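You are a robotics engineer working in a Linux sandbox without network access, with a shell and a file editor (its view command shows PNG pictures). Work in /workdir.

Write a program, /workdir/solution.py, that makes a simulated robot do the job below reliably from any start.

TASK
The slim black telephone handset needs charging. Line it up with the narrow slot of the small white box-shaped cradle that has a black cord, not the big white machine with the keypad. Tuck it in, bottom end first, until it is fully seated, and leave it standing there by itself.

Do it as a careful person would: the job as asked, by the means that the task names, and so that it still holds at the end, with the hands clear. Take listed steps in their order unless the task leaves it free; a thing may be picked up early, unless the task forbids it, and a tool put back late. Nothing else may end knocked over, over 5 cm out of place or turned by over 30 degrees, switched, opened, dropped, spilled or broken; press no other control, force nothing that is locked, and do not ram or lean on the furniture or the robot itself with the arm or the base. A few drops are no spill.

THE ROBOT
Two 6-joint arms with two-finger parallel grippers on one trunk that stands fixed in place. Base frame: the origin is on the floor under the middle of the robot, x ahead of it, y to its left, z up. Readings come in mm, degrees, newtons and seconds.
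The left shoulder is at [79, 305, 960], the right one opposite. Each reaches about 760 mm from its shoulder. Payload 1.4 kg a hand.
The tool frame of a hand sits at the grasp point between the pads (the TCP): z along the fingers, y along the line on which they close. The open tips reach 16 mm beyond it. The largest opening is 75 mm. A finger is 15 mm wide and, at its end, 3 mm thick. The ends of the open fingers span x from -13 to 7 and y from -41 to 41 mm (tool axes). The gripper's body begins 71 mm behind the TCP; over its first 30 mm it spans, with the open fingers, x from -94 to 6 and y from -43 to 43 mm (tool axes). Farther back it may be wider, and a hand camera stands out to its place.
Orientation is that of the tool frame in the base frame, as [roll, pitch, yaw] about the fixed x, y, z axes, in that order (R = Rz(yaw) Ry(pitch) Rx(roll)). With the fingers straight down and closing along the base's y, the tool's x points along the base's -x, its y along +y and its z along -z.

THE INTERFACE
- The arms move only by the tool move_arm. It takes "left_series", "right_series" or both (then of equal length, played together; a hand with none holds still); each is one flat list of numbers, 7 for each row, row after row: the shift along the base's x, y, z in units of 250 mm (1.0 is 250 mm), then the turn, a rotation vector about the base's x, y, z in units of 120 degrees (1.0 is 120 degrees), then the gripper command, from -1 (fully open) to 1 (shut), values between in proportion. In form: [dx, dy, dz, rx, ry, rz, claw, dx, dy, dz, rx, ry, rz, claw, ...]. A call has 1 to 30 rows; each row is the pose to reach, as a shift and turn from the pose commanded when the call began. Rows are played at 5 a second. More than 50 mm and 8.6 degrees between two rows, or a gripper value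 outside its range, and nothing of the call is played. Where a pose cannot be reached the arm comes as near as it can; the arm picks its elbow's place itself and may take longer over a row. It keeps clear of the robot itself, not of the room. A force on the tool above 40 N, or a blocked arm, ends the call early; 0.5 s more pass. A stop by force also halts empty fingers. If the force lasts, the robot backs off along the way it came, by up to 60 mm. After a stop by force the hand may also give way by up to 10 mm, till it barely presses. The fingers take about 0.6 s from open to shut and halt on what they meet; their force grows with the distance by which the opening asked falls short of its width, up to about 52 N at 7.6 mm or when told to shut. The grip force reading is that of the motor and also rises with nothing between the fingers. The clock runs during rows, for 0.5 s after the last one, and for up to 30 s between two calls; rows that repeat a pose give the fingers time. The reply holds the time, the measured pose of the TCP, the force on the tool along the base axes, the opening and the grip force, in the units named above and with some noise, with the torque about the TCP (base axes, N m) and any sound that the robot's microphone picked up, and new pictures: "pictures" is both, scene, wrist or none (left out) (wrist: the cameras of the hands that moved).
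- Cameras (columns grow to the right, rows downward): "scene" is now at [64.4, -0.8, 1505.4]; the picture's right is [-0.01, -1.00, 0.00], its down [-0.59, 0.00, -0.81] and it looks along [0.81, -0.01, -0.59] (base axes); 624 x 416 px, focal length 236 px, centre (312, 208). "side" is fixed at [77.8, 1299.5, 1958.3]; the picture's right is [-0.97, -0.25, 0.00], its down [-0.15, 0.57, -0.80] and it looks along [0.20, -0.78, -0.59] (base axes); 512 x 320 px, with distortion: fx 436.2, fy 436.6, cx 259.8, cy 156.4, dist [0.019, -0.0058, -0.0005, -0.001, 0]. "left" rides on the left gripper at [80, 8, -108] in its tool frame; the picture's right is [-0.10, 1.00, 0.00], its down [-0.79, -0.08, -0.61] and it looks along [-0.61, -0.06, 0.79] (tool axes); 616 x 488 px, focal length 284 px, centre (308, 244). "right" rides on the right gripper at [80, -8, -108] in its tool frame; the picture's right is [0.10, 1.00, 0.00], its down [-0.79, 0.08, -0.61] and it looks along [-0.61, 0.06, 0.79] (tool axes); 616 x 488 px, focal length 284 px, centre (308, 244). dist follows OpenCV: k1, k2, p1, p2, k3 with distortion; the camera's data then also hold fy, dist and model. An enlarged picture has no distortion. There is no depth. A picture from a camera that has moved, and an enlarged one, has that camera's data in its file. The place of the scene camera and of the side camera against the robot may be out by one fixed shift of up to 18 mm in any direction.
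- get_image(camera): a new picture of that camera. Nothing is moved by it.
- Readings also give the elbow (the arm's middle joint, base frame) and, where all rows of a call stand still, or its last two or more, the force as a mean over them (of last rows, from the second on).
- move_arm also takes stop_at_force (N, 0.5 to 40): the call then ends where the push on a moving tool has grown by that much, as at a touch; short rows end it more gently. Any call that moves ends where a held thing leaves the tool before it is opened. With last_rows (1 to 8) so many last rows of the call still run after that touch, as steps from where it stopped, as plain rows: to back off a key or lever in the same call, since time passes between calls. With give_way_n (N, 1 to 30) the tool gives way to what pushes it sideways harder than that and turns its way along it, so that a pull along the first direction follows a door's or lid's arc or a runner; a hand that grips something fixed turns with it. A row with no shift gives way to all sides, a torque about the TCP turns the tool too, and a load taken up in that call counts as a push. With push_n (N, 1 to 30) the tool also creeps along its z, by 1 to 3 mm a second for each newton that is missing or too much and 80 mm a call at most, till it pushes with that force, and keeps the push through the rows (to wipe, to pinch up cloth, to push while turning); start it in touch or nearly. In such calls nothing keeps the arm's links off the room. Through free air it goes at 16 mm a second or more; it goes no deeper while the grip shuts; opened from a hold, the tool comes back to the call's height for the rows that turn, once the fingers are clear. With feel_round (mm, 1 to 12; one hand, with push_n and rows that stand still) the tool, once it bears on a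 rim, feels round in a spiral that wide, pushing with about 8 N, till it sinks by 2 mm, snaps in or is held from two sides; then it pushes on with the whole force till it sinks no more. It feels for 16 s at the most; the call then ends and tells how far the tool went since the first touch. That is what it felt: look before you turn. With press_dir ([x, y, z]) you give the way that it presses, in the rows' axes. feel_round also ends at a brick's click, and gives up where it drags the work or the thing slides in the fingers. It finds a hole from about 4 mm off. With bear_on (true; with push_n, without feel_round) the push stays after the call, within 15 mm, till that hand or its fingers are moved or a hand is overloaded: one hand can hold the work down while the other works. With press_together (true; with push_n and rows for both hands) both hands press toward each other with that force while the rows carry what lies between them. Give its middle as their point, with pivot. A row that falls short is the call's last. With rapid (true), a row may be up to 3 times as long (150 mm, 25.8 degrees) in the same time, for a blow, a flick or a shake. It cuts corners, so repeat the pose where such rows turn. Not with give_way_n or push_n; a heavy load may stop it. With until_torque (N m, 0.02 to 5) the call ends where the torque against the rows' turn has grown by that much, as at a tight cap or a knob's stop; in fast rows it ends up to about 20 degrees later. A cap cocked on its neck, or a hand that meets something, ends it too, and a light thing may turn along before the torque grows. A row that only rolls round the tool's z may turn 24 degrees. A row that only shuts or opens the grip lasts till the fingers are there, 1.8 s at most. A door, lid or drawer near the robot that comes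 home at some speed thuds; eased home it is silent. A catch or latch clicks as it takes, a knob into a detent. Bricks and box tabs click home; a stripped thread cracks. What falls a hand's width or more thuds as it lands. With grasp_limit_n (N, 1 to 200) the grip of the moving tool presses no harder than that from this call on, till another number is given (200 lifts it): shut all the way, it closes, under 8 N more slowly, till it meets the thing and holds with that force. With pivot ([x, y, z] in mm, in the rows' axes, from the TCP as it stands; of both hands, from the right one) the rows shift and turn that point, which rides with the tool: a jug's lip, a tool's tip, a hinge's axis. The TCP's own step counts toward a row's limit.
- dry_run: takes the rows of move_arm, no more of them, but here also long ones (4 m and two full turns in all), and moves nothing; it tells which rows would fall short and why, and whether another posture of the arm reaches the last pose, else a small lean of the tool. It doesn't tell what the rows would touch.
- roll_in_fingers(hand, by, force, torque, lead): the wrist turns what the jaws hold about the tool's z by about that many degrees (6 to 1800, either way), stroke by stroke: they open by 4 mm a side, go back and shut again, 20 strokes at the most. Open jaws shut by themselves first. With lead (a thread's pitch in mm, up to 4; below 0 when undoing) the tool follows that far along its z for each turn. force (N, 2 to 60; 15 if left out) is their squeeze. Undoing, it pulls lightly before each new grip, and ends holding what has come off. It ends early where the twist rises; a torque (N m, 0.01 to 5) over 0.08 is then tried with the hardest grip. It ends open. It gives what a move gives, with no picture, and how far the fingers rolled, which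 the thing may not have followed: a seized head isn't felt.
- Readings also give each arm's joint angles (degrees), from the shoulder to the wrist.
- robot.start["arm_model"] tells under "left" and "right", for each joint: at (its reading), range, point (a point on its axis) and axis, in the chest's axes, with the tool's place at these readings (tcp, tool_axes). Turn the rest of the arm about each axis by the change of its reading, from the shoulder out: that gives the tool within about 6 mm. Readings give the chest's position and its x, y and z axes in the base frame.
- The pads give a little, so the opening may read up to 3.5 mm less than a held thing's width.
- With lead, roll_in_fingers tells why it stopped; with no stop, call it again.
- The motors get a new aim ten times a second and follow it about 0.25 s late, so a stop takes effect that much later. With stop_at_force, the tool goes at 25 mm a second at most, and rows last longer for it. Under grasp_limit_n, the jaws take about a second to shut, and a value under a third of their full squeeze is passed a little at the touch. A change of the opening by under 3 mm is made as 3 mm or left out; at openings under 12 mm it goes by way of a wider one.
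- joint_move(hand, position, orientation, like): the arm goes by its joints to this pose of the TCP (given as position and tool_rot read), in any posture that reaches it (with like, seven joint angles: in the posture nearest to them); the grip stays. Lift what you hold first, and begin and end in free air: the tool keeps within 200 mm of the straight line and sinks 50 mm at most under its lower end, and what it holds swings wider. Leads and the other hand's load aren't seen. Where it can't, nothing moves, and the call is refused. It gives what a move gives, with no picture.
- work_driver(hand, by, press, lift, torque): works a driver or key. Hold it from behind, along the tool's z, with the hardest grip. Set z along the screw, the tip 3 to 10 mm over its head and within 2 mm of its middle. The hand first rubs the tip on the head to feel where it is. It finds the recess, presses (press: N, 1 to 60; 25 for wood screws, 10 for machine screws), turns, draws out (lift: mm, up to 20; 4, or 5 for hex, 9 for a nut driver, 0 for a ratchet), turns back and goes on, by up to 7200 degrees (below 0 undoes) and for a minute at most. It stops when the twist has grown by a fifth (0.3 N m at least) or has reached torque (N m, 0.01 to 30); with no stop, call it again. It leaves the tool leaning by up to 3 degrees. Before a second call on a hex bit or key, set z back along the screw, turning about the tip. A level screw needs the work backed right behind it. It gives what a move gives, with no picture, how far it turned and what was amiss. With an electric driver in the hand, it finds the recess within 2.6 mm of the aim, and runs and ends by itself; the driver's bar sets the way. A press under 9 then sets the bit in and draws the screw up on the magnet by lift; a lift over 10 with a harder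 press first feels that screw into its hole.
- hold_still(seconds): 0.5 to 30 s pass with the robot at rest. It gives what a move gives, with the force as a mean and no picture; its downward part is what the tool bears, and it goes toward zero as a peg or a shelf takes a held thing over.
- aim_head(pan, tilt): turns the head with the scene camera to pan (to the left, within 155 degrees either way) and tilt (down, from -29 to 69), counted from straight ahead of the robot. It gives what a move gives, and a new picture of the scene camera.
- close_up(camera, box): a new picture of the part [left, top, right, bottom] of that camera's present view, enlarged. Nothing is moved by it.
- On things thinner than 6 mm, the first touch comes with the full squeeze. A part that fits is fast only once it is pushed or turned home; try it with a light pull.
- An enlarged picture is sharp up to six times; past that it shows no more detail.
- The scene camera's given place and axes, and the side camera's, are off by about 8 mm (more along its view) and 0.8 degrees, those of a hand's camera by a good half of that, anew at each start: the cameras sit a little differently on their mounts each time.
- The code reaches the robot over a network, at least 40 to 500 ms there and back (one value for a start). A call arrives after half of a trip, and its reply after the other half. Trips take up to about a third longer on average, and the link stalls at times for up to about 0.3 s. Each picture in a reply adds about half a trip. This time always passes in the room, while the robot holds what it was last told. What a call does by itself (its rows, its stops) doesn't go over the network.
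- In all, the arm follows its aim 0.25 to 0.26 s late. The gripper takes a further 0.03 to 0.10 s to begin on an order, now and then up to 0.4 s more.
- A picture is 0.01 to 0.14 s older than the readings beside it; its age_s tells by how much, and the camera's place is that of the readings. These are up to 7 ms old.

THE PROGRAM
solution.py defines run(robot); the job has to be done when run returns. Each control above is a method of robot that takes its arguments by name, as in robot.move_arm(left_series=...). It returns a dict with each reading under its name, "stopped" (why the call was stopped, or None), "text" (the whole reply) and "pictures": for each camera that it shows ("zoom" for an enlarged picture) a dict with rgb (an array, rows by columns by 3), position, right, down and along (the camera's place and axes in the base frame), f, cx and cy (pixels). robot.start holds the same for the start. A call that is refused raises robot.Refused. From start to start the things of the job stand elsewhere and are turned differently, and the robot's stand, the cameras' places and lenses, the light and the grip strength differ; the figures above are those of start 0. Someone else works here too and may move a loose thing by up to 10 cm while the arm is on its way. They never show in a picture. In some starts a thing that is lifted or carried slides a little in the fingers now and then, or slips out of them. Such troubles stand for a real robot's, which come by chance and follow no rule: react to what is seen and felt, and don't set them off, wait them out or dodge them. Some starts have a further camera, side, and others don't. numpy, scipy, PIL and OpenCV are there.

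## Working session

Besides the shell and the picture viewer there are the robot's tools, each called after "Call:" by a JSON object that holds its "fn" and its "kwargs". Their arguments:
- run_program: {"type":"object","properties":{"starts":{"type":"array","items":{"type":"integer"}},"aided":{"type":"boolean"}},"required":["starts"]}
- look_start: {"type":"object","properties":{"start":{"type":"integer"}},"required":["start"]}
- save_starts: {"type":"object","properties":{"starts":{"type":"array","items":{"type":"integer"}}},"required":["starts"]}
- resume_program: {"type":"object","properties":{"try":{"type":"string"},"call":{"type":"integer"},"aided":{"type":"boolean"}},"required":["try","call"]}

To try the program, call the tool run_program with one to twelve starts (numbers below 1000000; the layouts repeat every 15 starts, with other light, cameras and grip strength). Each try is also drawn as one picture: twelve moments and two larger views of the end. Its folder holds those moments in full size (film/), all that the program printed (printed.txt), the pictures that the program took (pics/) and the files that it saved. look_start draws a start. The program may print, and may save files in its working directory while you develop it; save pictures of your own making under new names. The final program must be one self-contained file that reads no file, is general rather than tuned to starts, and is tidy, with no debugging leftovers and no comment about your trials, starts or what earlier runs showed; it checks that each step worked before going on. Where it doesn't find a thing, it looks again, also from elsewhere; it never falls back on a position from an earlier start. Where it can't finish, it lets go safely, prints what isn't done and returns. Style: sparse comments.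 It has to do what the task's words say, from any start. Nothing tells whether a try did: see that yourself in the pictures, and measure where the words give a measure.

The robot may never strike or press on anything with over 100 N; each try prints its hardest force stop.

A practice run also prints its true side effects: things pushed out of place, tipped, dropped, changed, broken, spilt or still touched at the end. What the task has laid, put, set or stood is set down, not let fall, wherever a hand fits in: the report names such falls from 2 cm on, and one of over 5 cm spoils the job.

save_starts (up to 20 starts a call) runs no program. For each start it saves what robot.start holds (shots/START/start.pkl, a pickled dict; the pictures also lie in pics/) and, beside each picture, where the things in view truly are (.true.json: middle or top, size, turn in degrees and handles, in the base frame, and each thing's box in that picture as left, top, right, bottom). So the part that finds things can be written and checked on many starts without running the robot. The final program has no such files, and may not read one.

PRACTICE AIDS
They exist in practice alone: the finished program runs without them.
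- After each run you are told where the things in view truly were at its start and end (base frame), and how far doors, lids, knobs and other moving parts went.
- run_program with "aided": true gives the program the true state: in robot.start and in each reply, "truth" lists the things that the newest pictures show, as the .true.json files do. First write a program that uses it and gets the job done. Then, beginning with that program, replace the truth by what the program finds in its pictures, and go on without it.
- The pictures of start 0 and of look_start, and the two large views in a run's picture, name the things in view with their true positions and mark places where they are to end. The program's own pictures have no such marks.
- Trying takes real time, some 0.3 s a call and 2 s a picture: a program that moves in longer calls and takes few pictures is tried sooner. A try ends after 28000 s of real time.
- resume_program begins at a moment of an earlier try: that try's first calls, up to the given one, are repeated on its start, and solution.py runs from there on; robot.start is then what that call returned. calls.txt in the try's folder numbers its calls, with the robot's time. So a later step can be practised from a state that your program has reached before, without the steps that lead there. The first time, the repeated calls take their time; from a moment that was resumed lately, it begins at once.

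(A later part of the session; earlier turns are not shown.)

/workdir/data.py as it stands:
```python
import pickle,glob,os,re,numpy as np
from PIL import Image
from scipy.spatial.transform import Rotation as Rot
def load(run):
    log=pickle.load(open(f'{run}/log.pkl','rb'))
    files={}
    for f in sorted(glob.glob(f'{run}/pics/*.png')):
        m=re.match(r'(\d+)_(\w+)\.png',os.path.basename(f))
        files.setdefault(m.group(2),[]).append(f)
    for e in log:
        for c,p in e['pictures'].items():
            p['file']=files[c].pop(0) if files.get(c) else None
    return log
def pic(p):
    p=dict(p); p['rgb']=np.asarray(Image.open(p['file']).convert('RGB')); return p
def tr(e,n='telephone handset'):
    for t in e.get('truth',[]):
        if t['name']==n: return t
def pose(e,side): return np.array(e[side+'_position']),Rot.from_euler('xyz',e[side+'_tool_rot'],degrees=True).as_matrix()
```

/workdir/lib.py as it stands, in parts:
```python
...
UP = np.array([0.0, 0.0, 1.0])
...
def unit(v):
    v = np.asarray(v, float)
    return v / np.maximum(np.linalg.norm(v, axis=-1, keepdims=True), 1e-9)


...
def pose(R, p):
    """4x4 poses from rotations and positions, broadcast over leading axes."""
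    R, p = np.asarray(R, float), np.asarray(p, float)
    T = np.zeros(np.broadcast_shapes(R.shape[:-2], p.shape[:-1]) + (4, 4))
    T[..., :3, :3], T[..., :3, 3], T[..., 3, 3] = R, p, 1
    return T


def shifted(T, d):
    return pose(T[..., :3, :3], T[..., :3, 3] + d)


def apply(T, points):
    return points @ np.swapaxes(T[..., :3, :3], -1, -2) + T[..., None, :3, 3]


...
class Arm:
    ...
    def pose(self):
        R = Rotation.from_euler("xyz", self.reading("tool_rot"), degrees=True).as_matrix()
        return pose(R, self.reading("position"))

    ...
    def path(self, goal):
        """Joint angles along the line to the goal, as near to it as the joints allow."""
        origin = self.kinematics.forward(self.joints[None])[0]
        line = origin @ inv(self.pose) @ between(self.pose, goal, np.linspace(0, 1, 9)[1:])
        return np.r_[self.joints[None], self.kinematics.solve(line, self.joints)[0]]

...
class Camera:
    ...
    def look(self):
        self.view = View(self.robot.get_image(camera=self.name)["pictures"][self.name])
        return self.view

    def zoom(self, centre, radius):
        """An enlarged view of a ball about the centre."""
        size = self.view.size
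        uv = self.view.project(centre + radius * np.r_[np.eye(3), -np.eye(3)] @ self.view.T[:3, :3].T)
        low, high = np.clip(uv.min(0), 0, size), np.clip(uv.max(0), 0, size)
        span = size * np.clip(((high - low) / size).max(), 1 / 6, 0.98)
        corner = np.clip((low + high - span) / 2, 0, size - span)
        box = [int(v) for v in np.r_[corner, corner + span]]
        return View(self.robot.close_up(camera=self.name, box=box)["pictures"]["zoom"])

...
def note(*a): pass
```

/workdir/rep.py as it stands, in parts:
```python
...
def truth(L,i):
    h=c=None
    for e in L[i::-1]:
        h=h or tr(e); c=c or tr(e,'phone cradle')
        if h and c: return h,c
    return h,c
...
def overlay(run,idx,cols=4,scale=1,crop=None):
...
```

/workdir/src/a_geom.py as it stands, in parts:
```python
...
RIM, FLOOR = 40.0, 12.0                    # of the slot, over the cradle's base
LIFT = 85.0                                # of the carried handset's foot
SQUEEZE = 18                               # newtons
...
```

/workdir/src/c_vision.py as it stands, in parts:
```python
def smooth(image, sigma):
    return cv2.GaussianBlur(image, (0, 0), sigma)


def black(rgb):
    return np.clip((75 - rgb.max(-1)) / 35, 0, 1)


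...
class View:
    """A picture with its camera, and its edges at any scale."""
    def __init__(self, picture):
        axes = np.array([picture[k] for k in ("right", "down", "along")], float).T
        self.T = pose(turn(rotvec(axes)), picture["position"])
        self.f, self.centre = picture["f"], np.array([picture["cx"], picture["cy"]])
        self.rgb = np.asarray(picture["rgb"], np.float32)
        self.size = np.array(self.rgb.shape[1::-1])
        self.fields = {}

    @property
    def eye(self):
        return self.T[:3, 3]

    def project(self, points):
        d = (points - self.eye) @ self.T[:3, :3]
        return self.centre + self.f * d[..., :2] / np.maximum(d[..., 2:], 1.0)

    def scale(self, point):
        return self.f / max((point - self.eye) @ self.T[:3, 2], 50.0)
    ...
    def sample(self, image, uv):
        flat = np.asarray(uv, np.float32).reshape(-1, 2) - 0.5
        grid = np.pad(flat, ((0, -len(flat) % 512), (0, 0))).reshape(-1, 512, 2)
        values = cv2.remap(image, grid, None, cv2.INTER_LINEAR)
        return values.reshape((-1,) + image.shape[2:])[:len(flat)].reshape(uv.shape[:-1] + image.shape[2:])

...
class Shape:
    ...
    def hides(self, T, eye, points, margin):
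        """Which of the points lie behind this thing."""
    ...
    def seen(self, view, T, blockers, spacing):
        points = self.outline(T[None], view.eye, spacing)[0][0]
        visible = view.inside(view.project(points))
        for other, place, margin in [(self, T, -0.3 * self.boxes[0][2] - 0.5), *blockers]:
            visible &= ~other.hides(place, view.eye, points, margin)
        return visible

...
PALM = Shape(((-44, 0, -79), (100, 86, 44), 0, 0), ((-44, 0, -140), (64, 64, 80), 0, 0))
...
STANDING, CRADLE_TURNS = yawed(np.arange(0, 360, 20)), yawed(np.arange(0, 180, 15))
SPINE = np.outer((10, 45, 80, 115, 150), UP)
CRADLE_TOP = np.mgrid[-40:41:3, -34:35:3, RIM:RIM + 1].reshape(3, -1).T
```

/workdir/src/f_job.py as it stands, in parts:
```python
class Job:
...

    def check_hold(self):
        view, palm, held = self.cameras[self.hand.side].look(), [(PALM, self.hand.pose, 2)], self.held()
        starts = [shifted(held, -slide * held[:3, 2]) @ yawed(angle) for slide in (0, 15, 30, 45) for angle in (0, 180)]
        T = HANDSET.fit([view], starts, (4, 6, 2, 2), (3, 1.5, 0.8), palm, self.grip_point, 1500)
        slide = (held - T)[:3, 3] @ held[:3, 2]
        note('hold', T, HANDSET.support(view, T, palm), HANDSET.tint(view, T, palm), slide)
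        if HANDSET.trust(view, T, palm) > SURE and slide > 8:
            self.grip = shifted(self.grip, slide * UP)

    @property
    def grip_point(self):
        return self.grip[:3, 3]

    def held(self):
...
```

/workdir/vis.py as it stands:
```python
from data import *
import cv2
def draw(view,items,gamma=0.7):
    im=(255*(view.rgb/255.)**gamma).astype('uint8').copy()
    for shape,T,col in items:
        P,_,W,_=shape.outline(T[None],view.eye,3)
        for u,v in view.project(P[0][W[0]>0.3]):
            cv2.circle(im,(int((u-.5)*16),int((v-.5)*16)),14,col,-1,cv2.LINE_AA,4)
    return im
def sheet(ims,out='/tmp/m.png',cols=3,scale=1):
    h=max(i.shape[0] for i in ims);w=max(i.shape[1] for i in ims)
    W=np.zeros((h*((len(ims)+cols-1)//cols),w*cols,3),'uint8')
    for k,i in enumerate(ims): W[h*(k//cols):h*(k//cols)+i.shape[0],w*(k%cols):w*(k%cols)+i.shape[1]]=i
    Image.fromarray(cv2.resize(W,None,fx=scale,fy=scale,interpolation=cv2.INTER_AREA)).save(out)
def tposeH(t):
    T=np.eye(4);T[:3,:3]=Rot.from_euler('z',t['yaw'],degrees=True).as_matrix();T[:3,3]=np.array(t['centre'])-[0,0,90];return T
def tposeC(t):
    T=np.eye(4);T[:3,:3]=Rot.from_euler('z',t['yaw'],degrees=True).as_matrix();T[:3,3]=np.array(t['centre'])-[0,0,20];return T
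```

```bash
cd /workdir && python3 rep.py runs/025_start45 n | grep -v locate | head -90; python3 rep.py runs/025_start306 n | grep -v locate | head -30
```

```text
15 survey <531.2 -66.5 915.0 y-138 t0.0,0.0> <604.5 -155.2 915.0 y-0 t0.0,0.0>  TRUE H[527.0, -73.0, 1005.0] y-137.0 C[600.0, -160.0, 935.0] y0.0
15 plan 1 <604.5 -155.2 927.0 y180 t0.0,0.0> 90.00 [ 0.7  0.6 -0.3] 0 0.00 1.00 0.00 14.45 
18 refit <531.4 -60.3 932.4 y-136 t1.0,-0.5> 0.98 0.99  TRUE H[527.0, -73.0, 1005.0] y-137.0
18 aim <530.7 -62.0 932.4 y-138 t0.0,0.0> 
20 refit <530.4 -59.7 931.4 y-138 t1.6,-0.8> 1.00 0.93  TRUE H[527.0, -73.0, 1005.0] y-137.0
20 aim <529.2 -62.2 931.3 y-138 t0.0,0.0> 
22 refit <538.5 -53.0 936.9 y-145 t3.3,-2.0> 1.00 0.91  TRUE H[527.0, -73.0, 1005.0] y-137.0
22 aim <535.4 -58.1 936.7 y-138 t0.0,0.0> 
24 refit <527.2 -64.6 942.0 y-138 t2.8,-1.4> 0.93 0.94  TRUE H[527.0, -73.0, 1005.0] y-137.0
24 aim <525.1 -69.0 936.7 y-138 t0.0,0.0> 
26 refit <527.4 -65.6 933.7 y41 t2.9,-1.4> 0.92 0.90  TRUE H[527.0, -73.0, 1005.0] y-137.0
26 aim <525.2 -70.1 936.7 y-138 t0.0,0.0> 
31 hold <535.9 -55.5 969.8 y-140 t3.2,-1.9> 0.97 0.96 52.21  TRUE H[527.0, -75.0, 1040.0] y-138.0
31 setback the handset slid down in the fingers 
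53 survey <532.4 -67.8 915.0 y-139 t0.0,0.0> <603.7 -154.9 915.0 y-0 t0.0,0.0>  TRUE H[529.0, -74.0, 1005.0] y-138.0 C[600.0, -160.0, 935.0] y0.0
53 plan 1 <603.7 -154.9 927.0 y180 t0.0,0.0> 90.00 [ 0.7  0.6 -0.3] 0 0.00 1.00 0.00 14.45 
56 refit <531.9 -62.2 932.3 y-138 t0.7,-0.1> 0.98 0.93  TRUE H[529.0, -74.0, 1005.0] y-138.0
56 aim <531.8 -63.3 932.3 y-139 t0.0,0.0> 
58 refit <532.4 -61.2 931.0 y-140 t2.1,-1.3> 1.00 0.92  TRUE H[529.0, -74.0, 1005.0] y-138.0
58 aim <530.4 -64.5 930.9 y-139 t0.0,0.0> 
60 refit <528.4 -65.6 932.8 y42 t-0.6,1.2> 0.96 0.96  TRUE H[529.0, -74.0, 1005.0] y-138.0
60 aim <530.3 -64.6 932.8 y-139 t0.0,0.0> 
62 refit <529.6 -65.1 938.6 y-140 t3.0,-1.7> 1.00 0.95  TRUE H[529.0, -74.0, 1005.0] y-138.0
62 aim <527.0 -69.8 932.8 y-139 t0.0,0.0> 
64 refit <529.0 -65.9 925.5 y40 t2.9,-1.4> 0.95 0.94  TRUE H[529.0, -74.0, 1005.0] y-138.0
64 aim <526.7 -70.4 932.8 y-139 t0.0,0.0> 
69 hold <530.2 -68.7 965.2 y39 t-3.7,1.8> 0.87 0.92 51.18  TRUE H[529.0, -73.0, 1086.0] y-139.0
69 setback the handset slid down in the fingers 
99 survey <540.0 -63.3 915.0 y-140 t0.0,0.0> <604.1 -155.1 915.0 y-0 t0.0,0.0>  TRUE H[536.0, -70.0, 1005.0] y-139.0 C[600.0, -160.0, 935.0] y0.0
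99 plan 1 <604.1 -155.1 927.0 y180 t0.0,0.0> 90.00 [ 0.7  0.6 -0.3] 0 0.00 1.00 0.00 14.45 
102 refit <541.7 -56.7 932.6 y-139 t1.5,-0.8> 0.98 0.97  TRUE H[536.0, -70.0, 1005.0] y-139.0
102 aim <540.5 -59.0 932.5 y-140 t0.0,0.0> 
105 refit <542.2 -56.4 931.2 y-142 t2.5,-1.7> 1.00 0.95  TRUE H[536.0, -70.0, 1005.0] y-139.0
105 aim <539.6 -60.4 931.1 y-140 t0.0,0.0> 
107 refit <548.2 -49.8 935.5 y-146 t3.9,-2.7> 1.00 0.96  TRUE H[536.0, -70.0, 1005.0] y-139.0
107 aim <543.9 -55.9 935.2 y-140 t0.0,0.0> 
109 refit <536.5 -61.3 927.2 y39 t2.1,-0.5> 0.97 0.94  TRUE H[536.0, -70.0, 1005.0] y-139.0
109 aim <535.6 -64.7 935.2 y-140 t0.0,0.0> 
111 refit <536.2 -62.2 929.0 y-141 t2.5,-1.0> 0.93 0.93  TRUE H[536.0, -70.0, 1005.0] y-139.0
111 aim <534.6 -66.1 935.2 y-140 t0.0,0.0> 
116 hold <537.8 -63.0 962.9 y37 t-3.3,2.6> 0.85 0.94 50.79  TRUE H[538.0, -68.0, 1082.0] y-139.0
116 setback the handset slid down in the fingers 
151 survey <543.5 -62.1 915.0 y-141 t0.0,0.0> <604.1 -155.0 915.0 y-0 t0.0,0.0>  TRUE H[538.0, -68.0, 1005.0] y-140.0 C[600.0, -160.0, 935.0] y0.0
151 plan 1 <604.1 -155.0 927.0 y180 t0.0,0.0> 90.00 [ 0.7  0.6 -0.3] 0 0.00 1.00 0.00 14.45 
154 refit <543.5 -55.1 932.4 y-139 t1.6,-0.8> 0.99 0.97  TRUE H[538.0, -68.0, 1005.0] y-140.0
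154 aim <542.3 -57.7 932.3 y-141 t0.0,0.0> 
157 refit <542.4 -53.7 931.3 y-140 t2.2,-1.3> 1.00 0.96  TRUE H[538.0, -68.0, 1005.0] y-140.0
157 aim <540.3 -57.2 931.2 y-141 t0.0,0.0> 
159 refit <538.8 -57.4 934.8 y41 t-1.4,2.2> 1.00 0.96  TRUE H[538.0, -68.0, 1005.0] y-140.0
159 aim <542.2 -55.2 934.7 y-141 t0.0,0.0> 
161 refit <539.3 -59.3 928.8 y36 t2.6,-1.1> 0.99 0.94  TRUE H[538.0, -68.0, 1005.0] y-140.0
161 aim <537.6 -63.3 934.7 y-141 t0.0,0.0> 
163 refit <540.1 -62.2 928.9 y37 t3.0,-1.6> 0.92 0.93  TRUE H[538.0, -68.0, 1005.0] y-140.0
163 aim <537.6 -67.0 934.7 y-141 t0.0,0.0> 
168 hold <538.3 -64.6 962.4 y37 t-3.7,3.2> 0.88 0.97 50.75  TRUE H[540.0, -66.0, 1081.0] y-140.0
168 setback the handset slid down in the fingers 
201 survey <545.0 -61.8 915.0 y-142 t0.0,0.0> <603.9 -155.0 915.0 y-0 t0.0,0.0>  TRUE H[541.0, -68.0, 1005.0] y-141.0 C[600.0, -160.0, 935.0] y0.0
201 plan 1 <603.9 -155.0 927.0 y180 t0.0,0.0> 90.00 [ 0.8  0.6 -0.3] 0 0.00 1.00 0.00 14.45 
204 refit <545.3 -56.0 932.6 y-142 t0.6,0.4> 0.99 0.98  TRUE H[541.0, -68.0, 1005.0] y-141.0
204 aim <545.9 -56.8 932.6 y-142 t0.0,0.0> 
206 refit <545.6 -53.6 931.3 y-142 t2.7,-1.6> 1.00 0.96  TRUE H[541.0, -68.0, 1005.0] y-141.0
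206 aim <543.0 -57.8 931.2 y-142 t0.0,0.0> 
208 refit <541.1 -57.8 935.5 y41 t-1.7,2.7> 0.98 0.99  TRUE H[541.0, -68.0, 1005.0] y-141.0
208 aim <545.3 -55.2 935.4 y-142 t0.0,0.0> 
210 refit <541.8 -59.4 936.1 y36 t3.0,-1.6> 0.97 0.96  TRUE H[541.0, -68.0, 1005.0] y-141.0
210 aim <539.3 -64.0 935.4 y-142 t0.0,0.0> 
212 refit <542.5 -61.6 931.5 y36 t2.9,-1.4> 0.95 0.96  TRUE H[541.0, -68.0, 1005.0] y-141.0
212 aim <540.3 -66.1 935.4 y-142 t0.0,0.0> 
217 hold <543.6 -64.4 969.3 y35 t-3.3,2.2> 0.85 0.94 51.74  TRUE H[542.0, -67.0, 1089.0] y-141.0
221 hold <542.5 -65.6 1020.6 y35 t-3.2,1.8> 0.84 0.92 1.01  TRUE H[542.0, -68.0, 1142.0] y-142.0
221 convey 0 [61.6 51.8 43.4 37.  32.9 30.7 30.2 30.1 30. ] 
223 hold <607.2 -156.7 1014.3 y-3 t-0.8,-0.4> 0.83 0.87 6.57  TRUE H[601.0, -154.0, 1143.0] y-179.0
223 stations [110.  21. 490.  32.] [155.  21. 560.   0.] 19.44 19.58 45.00 
233 measure <-0.7 -2.4 138.5 y2 t3.6,0.9> <-1.0 0.4 85.7 y0 t0.8,0.1> [0.98 0.96]  TRUE t3 y-179.0 err[ -1.4 -14.1   0.3]
239 measure <-4.2 3.6 60.8 y0 t0.1,0.3> <-2.3 -0.7 63.1 y0 t-0.3,0.4> [0.85 0.91]  TRUE t1 y179.0 err[-7.8  8.5 -1.2]
245 measure <0.8 2.0 62.6 y0 t0.7,0.3> <2.0 -0.7 61.5 y0 t-0.0,-0.3> [0.91 0.89]  TRUE t1 y179.0 err[ 1.2  3.9 -0.4]
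255 depth <-5.0 -1.2 11.0 y0 t-0.3,1.2> 
262 measure <-3.2 -3.2 14.0 y-2 t0.0,0.2> <-5.0 -1.2 11.0 y0 t-0.3,1.2> [0.92 0.98]  TRUE t0 y179.0 err[-6.9 -6.3  2. ]
end clock 440.8
14 survey <529.6 -17.9 915.0 y39 t0.0,0.0> <533.7 -163.5 915.0 y-1 t0.0,0.0>  TRUE H[547.0, -15.0, 1005.0] y40.0 C[550.0, -160.0, 935.0] y0.0
14 plan 1 <533.7 -163.5 927.0 y-1 t0.0,0.0> 105.91 [ 0.7  0.6 -0.4] 0 0.00 0.00 0.00 19.33 
17 refit <554.3 4.4 941.2 y40 t1.6,-1.6> 1.00 1.00  TRUE H[547.0, -15.0, 1005.0] y40.0
17 aim <551.3 1.5 941.1 y39 t0.0,0.0> 
19 refit <554.2 11.7 938.0 y40 t3.1,-2.9> 1.00 0.98  TRUE H[547.0, -15.0, 1005.0] y40.0
19 aim <548.9 6.0 937.8 y39 t0.0,0.0> 
21 refit <550.5 8.9 936.5 y38 t3.1,-3.1> 0.98 1.00  TRUE H[547.0, -15.0, 1005.0] y40.0
21 aim <544.8 3.3 936.2 y39 t0.0,0.0> 
23 refit <545.9 6.6 954.4 y41 t2.7,-2.7> 1.00 0.93  TRUE H[547.0, -15.0, 1005.0] y40.0
23 aim <540.9 1.6 936.2 y39 t0.0,0.0> 
25 refit <547.5 6.4 937.9 y-144 t3.6,-3.5> 1.00 0.98  TRUE H[547.0, -15.0, 1005.0] y40.0
25 aim <540.9 -0.2 936.2 y39 t0.0,0.0> 
30 hold <542.1 12.9 1018.4 y40 t1.8,-1.9> 0.96 0.94 0.91  TRUE H[543.0, -5.0, 1092.0] y40.0
30 convey 0 [69.6 82.6 79.  62.  47.2 36.1 30.7 29.5 22.5] 
32 hold <537.8 -156.9 1013.5 y1 t-1.9,-2.3> 0.95 0.98 1.35  TRUE H[530.0, -165.0, 1089.0] y2.0
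32 stations [105.  21. 560.  32.] [150.  21. 560.   0.] 15.02 16.11 45.00 
42 measure <-20.3 -11.4 83.8 y2 t-4.9,-1.3> <-2.9 -1.5 82.5 y1 t-1.4,0.3> [1.00 1.00]  TRUE t4 y1.0 err[-1.4  1.3 -0.6]
47 measure <-0.2 -0.4 63.4 y-0 t0.3,0.0> <0.1 0.8 63.8 y-0 t0.3,-0.3> [1.00 0.90]  TRUE t1 y-1.0 err[-1.1  1.1 -0.6]
58 depth <4.9 2.9 10.7 y0 t0.4,-1.6> 
65 measure <2.7 1.6 11.4 y-1 t0.0,0.0> <4.9 2.9 10.7 y0 t0.4,-1.6> [0.99 0.97]  TRUE t0 y0.0 err[-1.2  1.5 -0.6]
end clock 130.9
```

```bash
cd /workdir && python3 -c "
import rep
rep.overlay('runs/025_start45',[64,31,69,116,217,223],cols=6,scale=1,crop=(180,0,440,420))"
```

```text
(no output)
```

View /tmp/m.png

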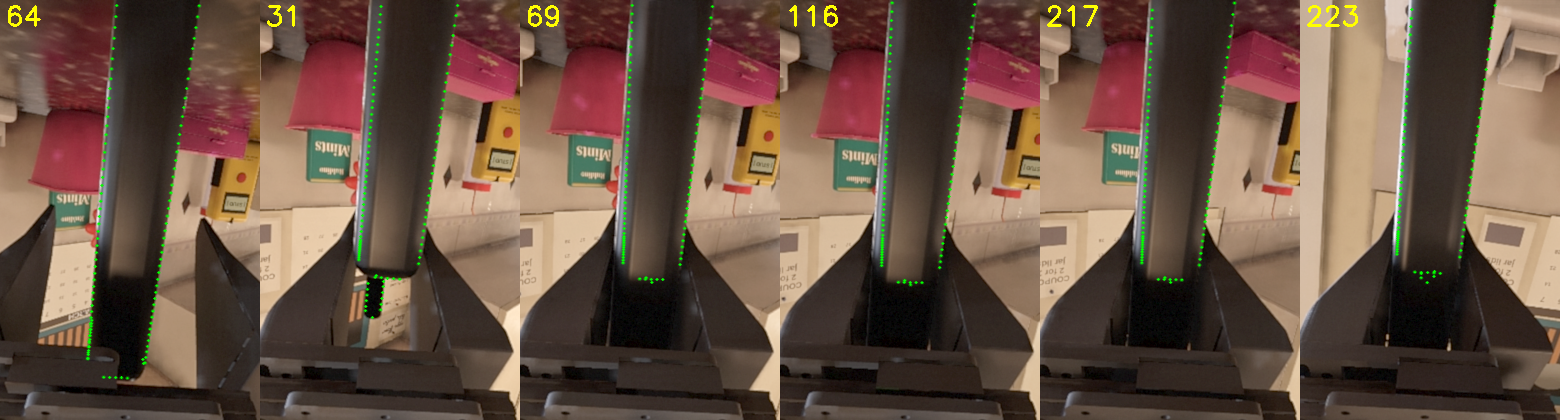

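```bash
cd /workdir && cat t21.py; cat > t58.py <<'E'
import glob,os,sys
from rep import *
out=[]
for run in sorted(glob.glob('runs/0*')):
    if not os.path.exists(run+'/notes.pkl') or int(run[5:8])<17: continue
    N=pickle.load(open(run+'/notes.pkl','rb')); L=load(run)
    if not any(tr(e) for e in L): continue
    def tool(i,side):
        e=[e for e in L[:i+1] if side+'_position' in e][-1]
        return pose(Rotation.from_euler('xyz',e[side+'_tool_rot'],degrees=True).as_matrix(),e[side+'_position'])
    last=None
    for n in N:
        if n[1]=='refit': last=n; acc=0
        if n[1]=='hold':
            i=n[0]; side=list(L[i]['pictures'])[0]; h=tr(L[i]); h0=truth(L,last[0])[0]
            if not h: continue
            true=(tool(i,side)-tool(last[0],side))[2,3]-(h['centre'][2]-h0['centre'][2])
            T=n[2]; held=shifted(T,n[5]*T[:3,2])
            out.append((run,i,side,tool(i,side),held,true-acc,n[5],n[3]))
            if n[3]>.75 and n[5]>8: acc+=n[5]
pickle.dump(out,open('/tmp/holds.pkl','wb')); print(len(out))
for o in out:
    if abs(o[5])>10 or abs(o[6])>8: print(o[0][5:],o[1],'true %.0f est %.0f s%.2f'%o[5:])
E
python3 t58.py
```

```text
from rep import *
import os
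for run in sorted([r for r in glob.glob('runs/0*_start*') if r[5:8]>=sys.argv[1]]):
    if not os.path.exists(run+'/log.pkl'): continue
    L=load(run); out=[]; ref=None
    for i,e in enumerate(L):
        if e['call']!='move_arm' or 'truth' not in e: continue
        k=[k for k in e['kw'] if 'series' in k][0]; side=k.split('_')[0]; r=np.reshape(e['kw'][k],(-1,7)); h=tr(e)
        if r[-1,6]<0.9 or not h: continue
        p=np.array(e[side+'_position']); d=p[2]-h['centre'][2]
        if not r[:,:6].any(): ref=d; last=0; z0=p[2]; out.append(f'| {i} grasp'); continue
        if ref is None: continue
        if e[side+'_grip_width']<10: out.append(f'{i}:OUT(up{p[2]-z0:.0f})'); ref=None; continue
        if abs(d-ref-last)>7: last=d-ref; out.append(f'{i}:{last:.0f}(up{p[2]-z0:.0f})')
    print(run[5:],' '.join(out))
150
017_start103 29 true 45 est 39 s0.99
017_start203 53 true 4 est 14 s0.98
017_start45 27 true 33 est 44 s0.93
017_start45 66 true -1 est 9 s0.95
017_start45 68 true -1 est 8 s0.92
018_start103 27 true 65 est 61 s0.99
018_start103 61 true 3 est 15 s0.97
018_start103 63 true -16 est 1 s0.96
018_start203 27 true 4 est 10 s0.90
018_start45 30 true 1 est 19 s0.92
018_start45 32 true -17 est -4 s0.94
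018_start51 32 true 39 est 10 s0.96
018_start51 34 true 28 est 11 s0.93
018_start67 27 true 3 est 13 s0.93
018_start67 29 true -11 est 0 s0.95
018_start67 69 true 1 est 22 s0.86
018_start67 71 true -21 est 1 s0.88
018_start67 73 true -18 est 0 s0.92
018_start71 72 true -1 est 9 s0.92
019_start108 30 true 3 est 19 s1.00
019_start108 32 true -15 est -2 s0.91
019_start202 29 true 1 est 9 s0.99
019_start45 163 true 32 est 35 s0.90
019_start56 29 true 43 est 42 s0.98
019_start56 75 true 1 est 18 s0.87
019_start56 77 true -18 est -2 s0.90
019_start67 35 true 1 est -8 s0.89
019_start67 37 true -0 est -13 s0.89
019_start71 30 true -4 est 11 s0.96
019_start71 69 true 19 est 29 s0.92
019_start71 73 true -10 est 2 s0.95
020_start100 29 true 1 est 22 s0.96
020_start100 33 true -19 est -1 s0.96
020_start100 36 true -23 est 0 s0.99
020_start103 29 true 8 est 20 s0.92
020_start103 33 true -12 est 1 s0.93
020_start103 35 true -15 est -1 s0.90
020_start109 30 true 10 est 14 s0.81
020_start109 32 true -7 est 27 s0.83
020_start109 42 true -33 est 6 s0.80
020_start111 28 true 2 est 10 s0.98
020_start111 31 true -10 est -1 s0.98
020_start45 31 true 1 est 17 s0.80
020_start45 33 true -16 est 0 s0.85
021_start100 41 true -1 est 22 s0.96
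021_start100 45 true -21 est 1 s0.94
021_start100 47 true -22 est -2 s0.96
021_start102 38 true 0 est 22 s0.95
021_start102 42 true -21 est 25 s0.91
021_start102 44 true -47 est 7 s0.75
023_start302 28 true 33 est 29 s0.90
023_start311 68 true 4 est 20 s0.98
023_start311 72 true -17 est -0 s0.96
023_start311 74 true -15 est -3 s0.94
024_start103 28 true 30 est 30 s0.92
024_start103 69 true 10 est 23 s0.91
024_start103 75 true -11 est -1 s0.91
024_start302 28 true 37 est 33 s0.93
024_start302 66 true 4 est 23 s0.89
024_start302 68 true -22 est 0 s0.87
024_start306 60 true 37 est 24 s0.87
024_start306 100 true -0 est 18 s0.84
024_start306 102 true -20 est -1 s0.82
024_start56 31 true 7 est 12 s0.91
024_start56 68 true 26 est 31 s0.99
024_start56 106 true 2 est 15 s0.97
024_start56 108 true -16 est 1 s0.96
024_start71 72 true 4 est 9 s0.97
025_start100 36 true 4 est 13 s0.96
025_start100 38 true -11 est 0 s0.97
025_start45 31 true 51 est 52 s0.97
025_start45 69 true 3 est 51 s0.87
025_start45 116 true -1 est 51 s0.85
025_start45 168 true -1 est 51 s0.88
025_start45 217 true -1 est 52 s0.85
025_start45 221 true -54 est 1 s0.84
025_start45 223 true -56 est 7 s0.83
```

```bash
cd /workdir && cat > t59.py <<'E'
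from rep import *
D=pickle.load(open('/tmp/holds.pkl','rb')); cache={}; rows=[]; strips=[]
prev=None
for run,i,side,tool,held,true,est,s in D:
    if run not in cache: cache={run:load(run)}
    L=cache[run]
    # first hold after a grasp only has an unbiased 'held'; rebuild for later ones from the first
    if prev and prev[0]==run and not any(e['call']=='move_arm' and not np.reshape([v for k,v in e['kw'].items() if 'series' in k][0],(-1,7))[:,:6].any() for e in L[prev[1]:i]):
        grip=prev[2]; acc=prev[3]
        if any(e['call']=='close_up' for e in L[prev[1]:i]): continue
    else: grip=inv(held)@tool; acc=0
    held=tool@inv(grip); true+=acc
    prev=(run,i,grip,acc+(est if s>.75 and est>8 else 0))
    v=View(pic(L[i]['pictures'][side]))
    near=-unit(grip[:3,2]*(1,1,0)).round()*(22,11,0)
    z=np.arange(175.,grip[2,3]-15,-1)
    P=apply(held,near+np.outer(z,UP))
    vis=~PALM.hides(tool,v.eye,P,2)
    rgb=v.sample(smooth(v.rgb,1),v.project(P+np.outer((-7,0,7),tool[:3,1])[:,None]))
    rows.append((run,i,z,vis,rgb,true,grip[2,3]))
pickle.dump(rows,open('/tmp/prof.pkl','wb'))
rows.sort(key=lambda r:r[5])
im=np.full((110*5,len(rows)*11,3),128,'uint8')
for k,(run,i,z,vis,rgb,true,g) in enumerate(rows):
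    a=(255*(rgb.transpose(1,0,2)/255)**.6); a[~vis]=(0,0,120)
    a=np.repeat(np.repeat(a,5,0),3,1); im[:len(a),k*11:k*11+9]=a[:550]
    y=int((15+true)*5); im[y:y+2,k*11:k*11+10]=(0,255,0)
cv2.imwrite('/tmp/m.png',im[...,::-1]); print(len(rows))
E
python3 t59.py
```

```text
148
```

View /tmp/m.png

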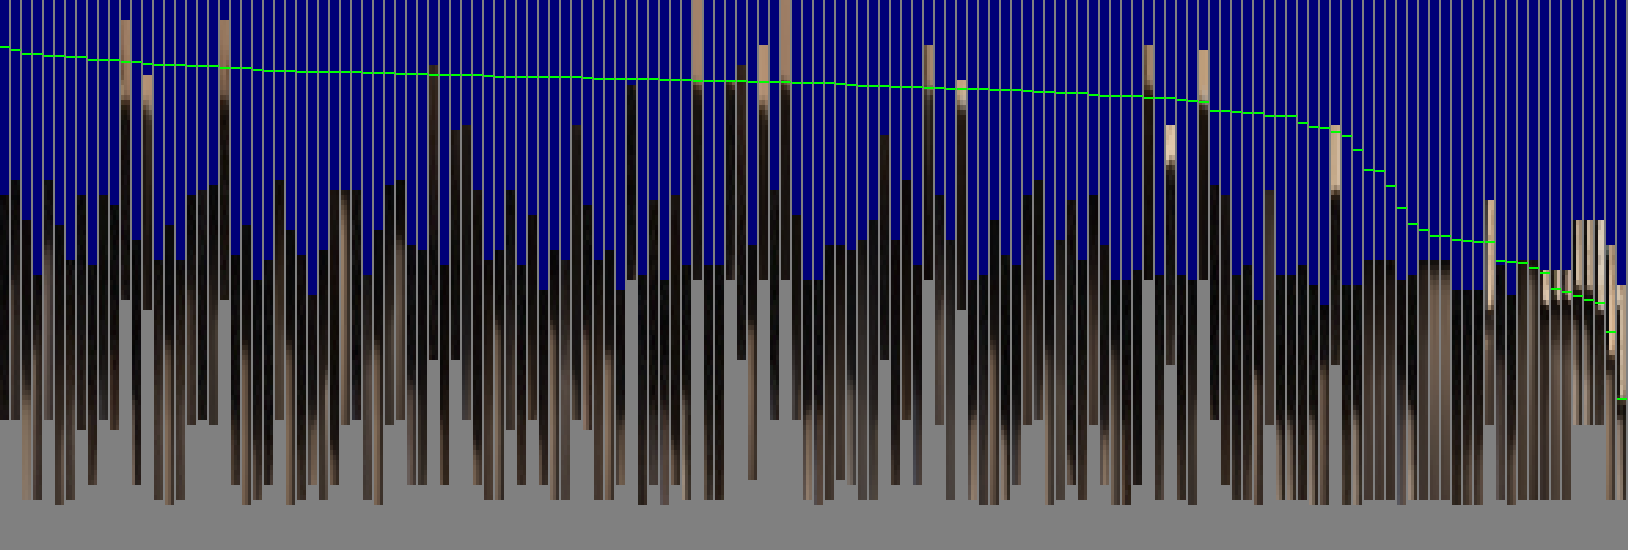

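```bash
cd /workdir && python3 t21.py 009 | grep -E "[0-9]:" | cut -c1-220
```

```text
010_start41 | 19 grasp 54:8(up25)
010_start45 | 18 grasp 19:32(up66) 20:OUT(up97)
010_start52 | 42 grasp 43:9(up55) | 101 grasp 102:OUT(up71)
011_start45 | 17 grasp 18:OUT(up82) | 37 grasp
011_start51 | 21 grasp 70:8(up89) 72:-15(up22) 73:5(up7) | 98 grasp 99:OUT(up69) | 116 grasp 117:10(up69) 118:2(up58) 146:10(up41)
011_start52 | 23 grasp 46:12(up55)
011_start56 | 16 grasp 17:OUT(up70) | 38 grasp 39:40(up72) 89:OUT(up86)
012_start45 | 21 grasp 76:7(up47) | 108 grasp
012_start56 | 18 grasp 19:OUT(up80)
014_start56 | 24 grasp 25:OUT(up77) | 47 grasp 48:OUT(up76) | 72 grasp 169:10(up77) 187:18(up61) | 227 grasp 237:7(up69)
014_start65 | 30 grasp 34:10(up86)
014_start67 | 41 grasp | 78 grasp 79:OUT(up82)
014_start71 | 25 grasp 26:OUT(up80)
015_start103 | 23 grasp 24:30(up70)
015_start107 | 23 grasp 24:OUT(up60) | 47 grasp
017_start103 | 27 grasp 28:45(up74)
017_start203 | 26 grasp 27:OUT(up82) | 50 grasp 54:8(up109)
017_start45 | 25 grasp 26:33(up74) | 63 grasp 67:9(up91)
017_start56 | 24 grasp 26:183(up107) 27:OUT(up16)
017_start67 | 22 grasp 23:OUT(up83)
017_start71 | 25 grasp | 67 grasp 68:OUT(up73) | 94 grasp
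018_start103 | 24 grasp 25:63(up63) | 58 grasp
018_start51 | 29 grasp 30:41(up70)
018_start52 | 25 grasp 26:84(up84) | 51 grasp
018_start56 | 25 grasp | 64 grasp 66:155(up101)
019_start45 | 25 grasp | 63 grasp | 94 grasp | 126 grasp | 159 grasp 161:32(up36)
019_start56 | 25 grasp 26:18(up18) 28:45(up85) | 71 grasp
019_start71 | 24 grasp | 65 grasp 66:16(up16)
020_start103 | 25 grasp 27:8(up36)
020_start109 | 26 grasp 28:8(up31)
023_start302 | 24 grasp 26:35(up39)
023_start311 | 24 grasp 31:8(up37) | 64 grasp
024_start103 | 24 grasp 25:12(up12) 26:30(up30) | 65 grasp 67:9(up28)
024_start302 | 24 grasp 26:42(up44) | 62 grasp
024_start306 | 27 grasp | 56 grasp 58:39(up40) | 96 grasp
024_start56 | 25 grasp 30:9(up90) | 64 grasp 65:29(up29) | 102 grasp
025_start302 | 26 grasp 49:7(up60)
025_start45 | 27 grasp 28:18(up18) 30:52(up87) | 65 grasp | 112 grasp | 164 grasp | 213 grasp
```

```bash
cd /workdir && cat > t60.py <<'E'
from rep import *
rows=pickle.load(open('/tmp/prof.pkl','rb')); rows.sort(key=lambda r:r[5]); hidden=[]
for run,i,z,vis,rgb,true,g in rows:
    m=vis&(z<=163); b=rgb.max(2).max(0)[m]; zz=z[m]
    if len(b)<8: print('short',run,i); continue
    t=np.log(b+10); step=t[:-4]-t[4:]; k=np.argmax(step)
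    if b[:3].min()>45 or step.max()>.5: print(run[5:].ljust(13),i,'true %3.0f'%true,'lim %3.0f'%(160-zz[0]),'first %3.0f'%b[:3].min(),'step %.2f at %3.0f'%(step[k],160-zz[k+2]),'above min %3.0f'%b[:k+1].min(),'max %3.0f'%b.max())
    else: hidden.append((round(true),round(160-zz[0]),round(b.max())))
print([h for h in hidden if h[0]>10]); print(sorted(h[2] for h in hidden)[-15:])
E
python3 t60.py
```

```text
017_start206  29 true  -3 lim  -3 first 110 step 1.62 at   5 above min 106 max 111
018_start202  30 true  -2 lim   0 first 143 step 1.28 at   7 above min 110 max 144
017_start206  27 true  -2 lim  -3 first  93 step 1.37 at   5 above min  64 max  97
017_start71   100 true   1 lim   2 first   3 step 0.59 at   4 above min  14 max  18
017_start71   30 true   1 lim  -3 first 119 step 1.75 at   2 above min 112 max 121
017_start71   97 true   1 lim   1 first   8 step 1.66 at   3 above min  68 max  68
017_start202  169 true   1 lim  -3 first 144 step 1.53 at   7 above min 102 max 146
017_start71   28 true   1 lim  -3 first 113 step 1.71 at   2 above min 102 max 115
017_start206  65 true   2 lim  -3 first 124 step 1.25 at   3 above min 113 max 125
018_start202  28 true   3 lim   1 first 170 step 2.06 at   6 above min 160 max 172
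017_start206  67 true   4 lim  -3 first 120 step 1.83 at   2 above min 117 max 121
017_start203  53 true   4 lim  10 first 194 step 2.36 at  18 above min 194 max 212
017_start202  166 true   5 lim  -3 first 160 step 2.16 at   6 above min 136 max 160
017_start203  56 true  11 lim  10 first 168 step 2.50 at  23 above min 168 max 186
017_start45   27 true  33 lim  25 first 173 step 2.05 at  47 above min 154 max 211
019_start56   35 true  40 lim  39 first 175 step 2.76 at  46 above min 175 max 200
019_start56   33 true  43 lim  39 first 176 step 2.57 at  44 above min 176 max 179
019_start56   29 true  43 lim  39 first 160 step 2.50 at  44 above min 160 max 162
017_start103  31 true  44 lim  29 first 144 step 2.69 at  42 above min 144 max 179
017_start103  29 true  45 lim  29 first 169 step 2.56 at  43 above min 139 max 174
017_start103  33 true  45 lim  29 first 193 step 2.55 at  47 above min 175 max 199
025_start45   31 true  51 lim  34 first 151 step 2.25 at  56 above min 151 max 203
018_start103  27 true  65 lim  42 first 180 step 2.26 at  65 above min 145 max 188
[(12, 42, 33), (15, 42, 104), (19, 37, 34), (19, 37, 35), (22, 37, 30), (26, 41, 50), (30, 40, 113), (31, 37, 28), (32, 37, 70), (32, 37, 67), (33, 43, 17), (33, 43, 50), (33, 43, 46), (37, 38, 49), (37, 44, 55), (38, 37, 32), (39, 37, 70)]
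[88, 88, 89, 90, 91, 93, 94, 96, 98, 100, 103, 103, 104, 112, 113]
```

```bash
cd /workdir && cat > t61.py <<'E'
from rep import *
D=pickle.load(open('/tmp/holds.pkl','rb')); ims=[]; seen=set()
for run,i,side,tool,held,true,est,s in D:
    grip=inv(held)@tool
    if abs(grip[0,1])>.7 and run not in seen:
        seen.add(run); L=load(run); v=View(pic(L[i]['pictures'][side])); im=v.rgb[:400,190:430].astype('uint8').copy()
        cv2.putText(im,run[5:]+' g%.0f'%grip[2,3],(2,20),0,.6,(255,255,0),2); ims.append(im)
sheet(ims,cols=7,scale=.9)
E
python3 t61.py
```

```text
(no output)
```

View /tmp/m.png

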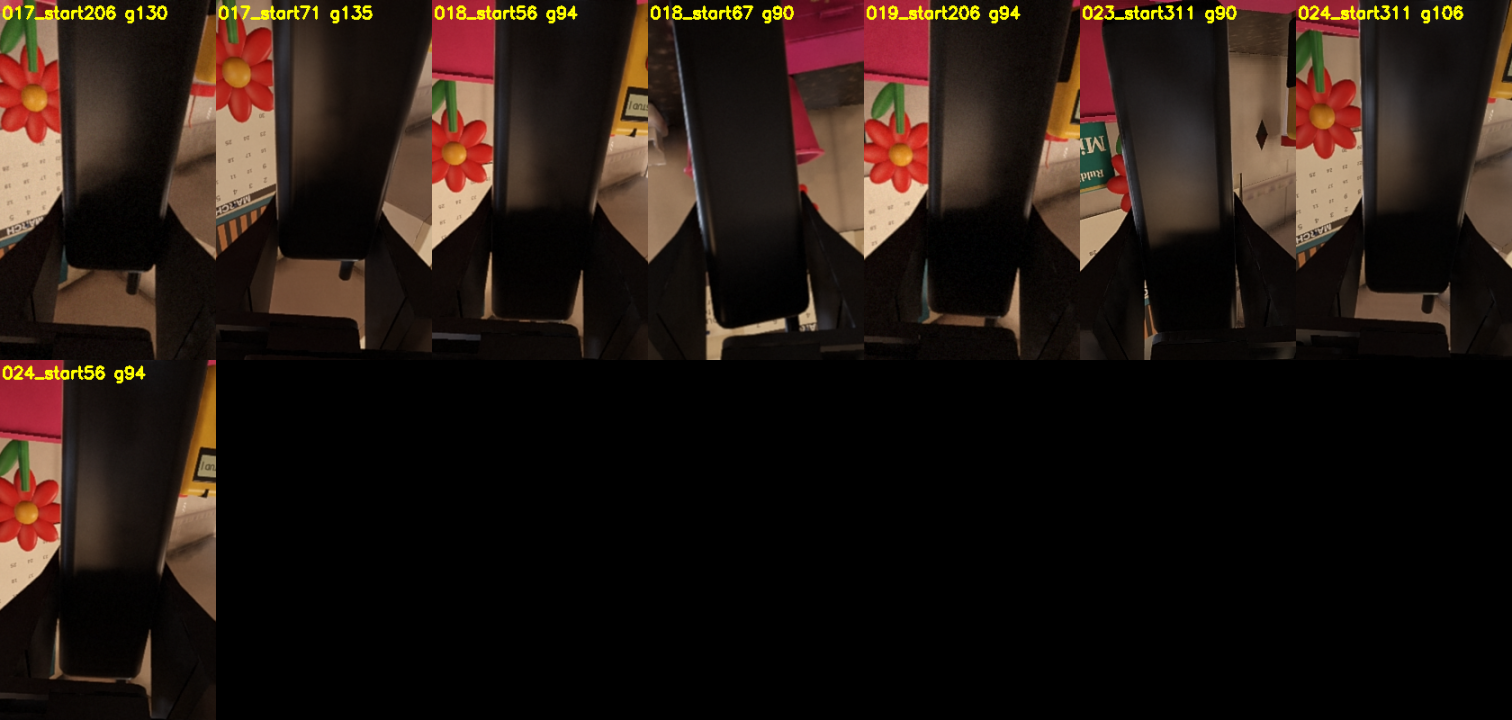

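```bash
cd /workdir && python3 - <<'E'
def sub(f,a,b):
    s=open(f).read(); assert s.count(a)==1,(f,a); open(f,'w').write(s.replace(a,b))
f='src/f_job.py'
s=open(f).read()
a=s.index('    def check_hold('); b=s.index('    @property\n    def grip_point')
s=s[:a]+'''    def check_hold(self):
        """Where the room shows between the fingers, the handset has slid down: shift the hold to suit."""
        view, tool = self.cameras[self.hand.side].look(), self.hand.pose
        near_side = -unit(self.grip[:3, 2] * (1, 1, 0)) * (22, 11, 0)
        line = apply(self.held(), near_side + np.outer(np.arange(156, 80, -1), UP))
        strip = view.sample(view.rgb, view.project(line + np.outer((-7, 7), tool[:3, 1])[:, None]))
        hidden = PALM.hides(tool, view.eye, line, 2)
        slide = np.argmax(~hidden & (black(strip).min(0) > 0.1))
        note('slide', slide, hidden.sum())
        if slide > max(hidden.sum() + 2, 8):
            self.grip = shifted(self.grip, slide * UP)

'''+s[b:]
open(f,'w').write(s)
sub('src/a_geom.py',"LIFT = 85.0                                # of the carried handset's foot","LIFT = 100.0                               # of the carried handset: clears the rim even after an unseen slide")
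sub('src/c_vision.py',"SPINE = np.outer((10, 45, 80, 115, 150), UP)","SPINE = np.outer(range(-10, 161, 34), UP)")
E
./build.sh; cat > t62.py <<'E'
from rep import *
D=pickle.load(open('/tmp/holds.pkl','rb')); cache={}; prev=None; n=0
for run,i,side,tool,held,true,est,s in D:
    if run not in cache: cache={run:load(run)}
    L=cache[run]
    if prev and prev[0]==run and not any(e['call']=='move_arm' and not np.reshape([v for k,v in e['kw'].items() if 'series' in k][0],(-1,7))[:,:6].any() for e in L[prev[1]:i]):
        grip=prev[2]; acc=prev[3]
        if any(e['call']=='close_up' for e in L[prev[1]:i]): continue
    else: grip=inv(held)@tool; acc=0
    held=tool@inv(grip); true+=acc
    prev=(run,i,grip,acc+(est if s>.75 and est>8 else 0))
    view=View(pic(L[i]['pictures'][side]))
    near_side = -unit(grip[:3, 2] * (1, 1, 0)) * (22, 11, 0)
    line = apply(held, near_side + np.outer(np.arange(156, 80, -1), UP))
    strip = view.sample(view.rgb, view.project(line + np.outer((-7, 7), tool[:3, 1])[:, None]))
    hidden = PALM.hides(tool, view.eye, line, 2)
    slide = np.argmax(~hidden & (black(strip).min(0) > 0.1)); n+=1
    if slide > max(hidden.sum() + 2, 8) or true>25: print(run[5:],i,'true %.0f'%true,slide if slide > max(hidden.sum() + 2, 8) else '-',hidden.sum())
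print(n)
E
python3 t62.py
```

```text
1111 solution.py
017_start103 29 true 45 39 25
017_start103 31 true 44 39 25
017_start103 33 true 45 43 25
017_start203 53 true 4 14 6
017_start203 56 true 11 19 6
017_start45 27 true 33 38 21
018_start103 27 true 65 61 38
018_start51 32 true 39 - 33
018_start51 34 true 38 - 33
019_start45 163 true 32 - 33
019_start45 167 true 32 - 33
019_start45 169 true 31 - 33
019_start56 29 true 43 41 35
019_start56 33 true 43 41 35
019_start56 35 true 40 42 35
023_start302 28 true 33 - 39
023_start302 32 true 33 - 39
023_start302 34 true 33 - 39
024_start103 28 true 30 - 36
024_start302 28 true 37 - 40
024_start306 60 true 37 - 34
024_start56 68 true 26 - 37
025_start45 31 true 51 52 30
148
```

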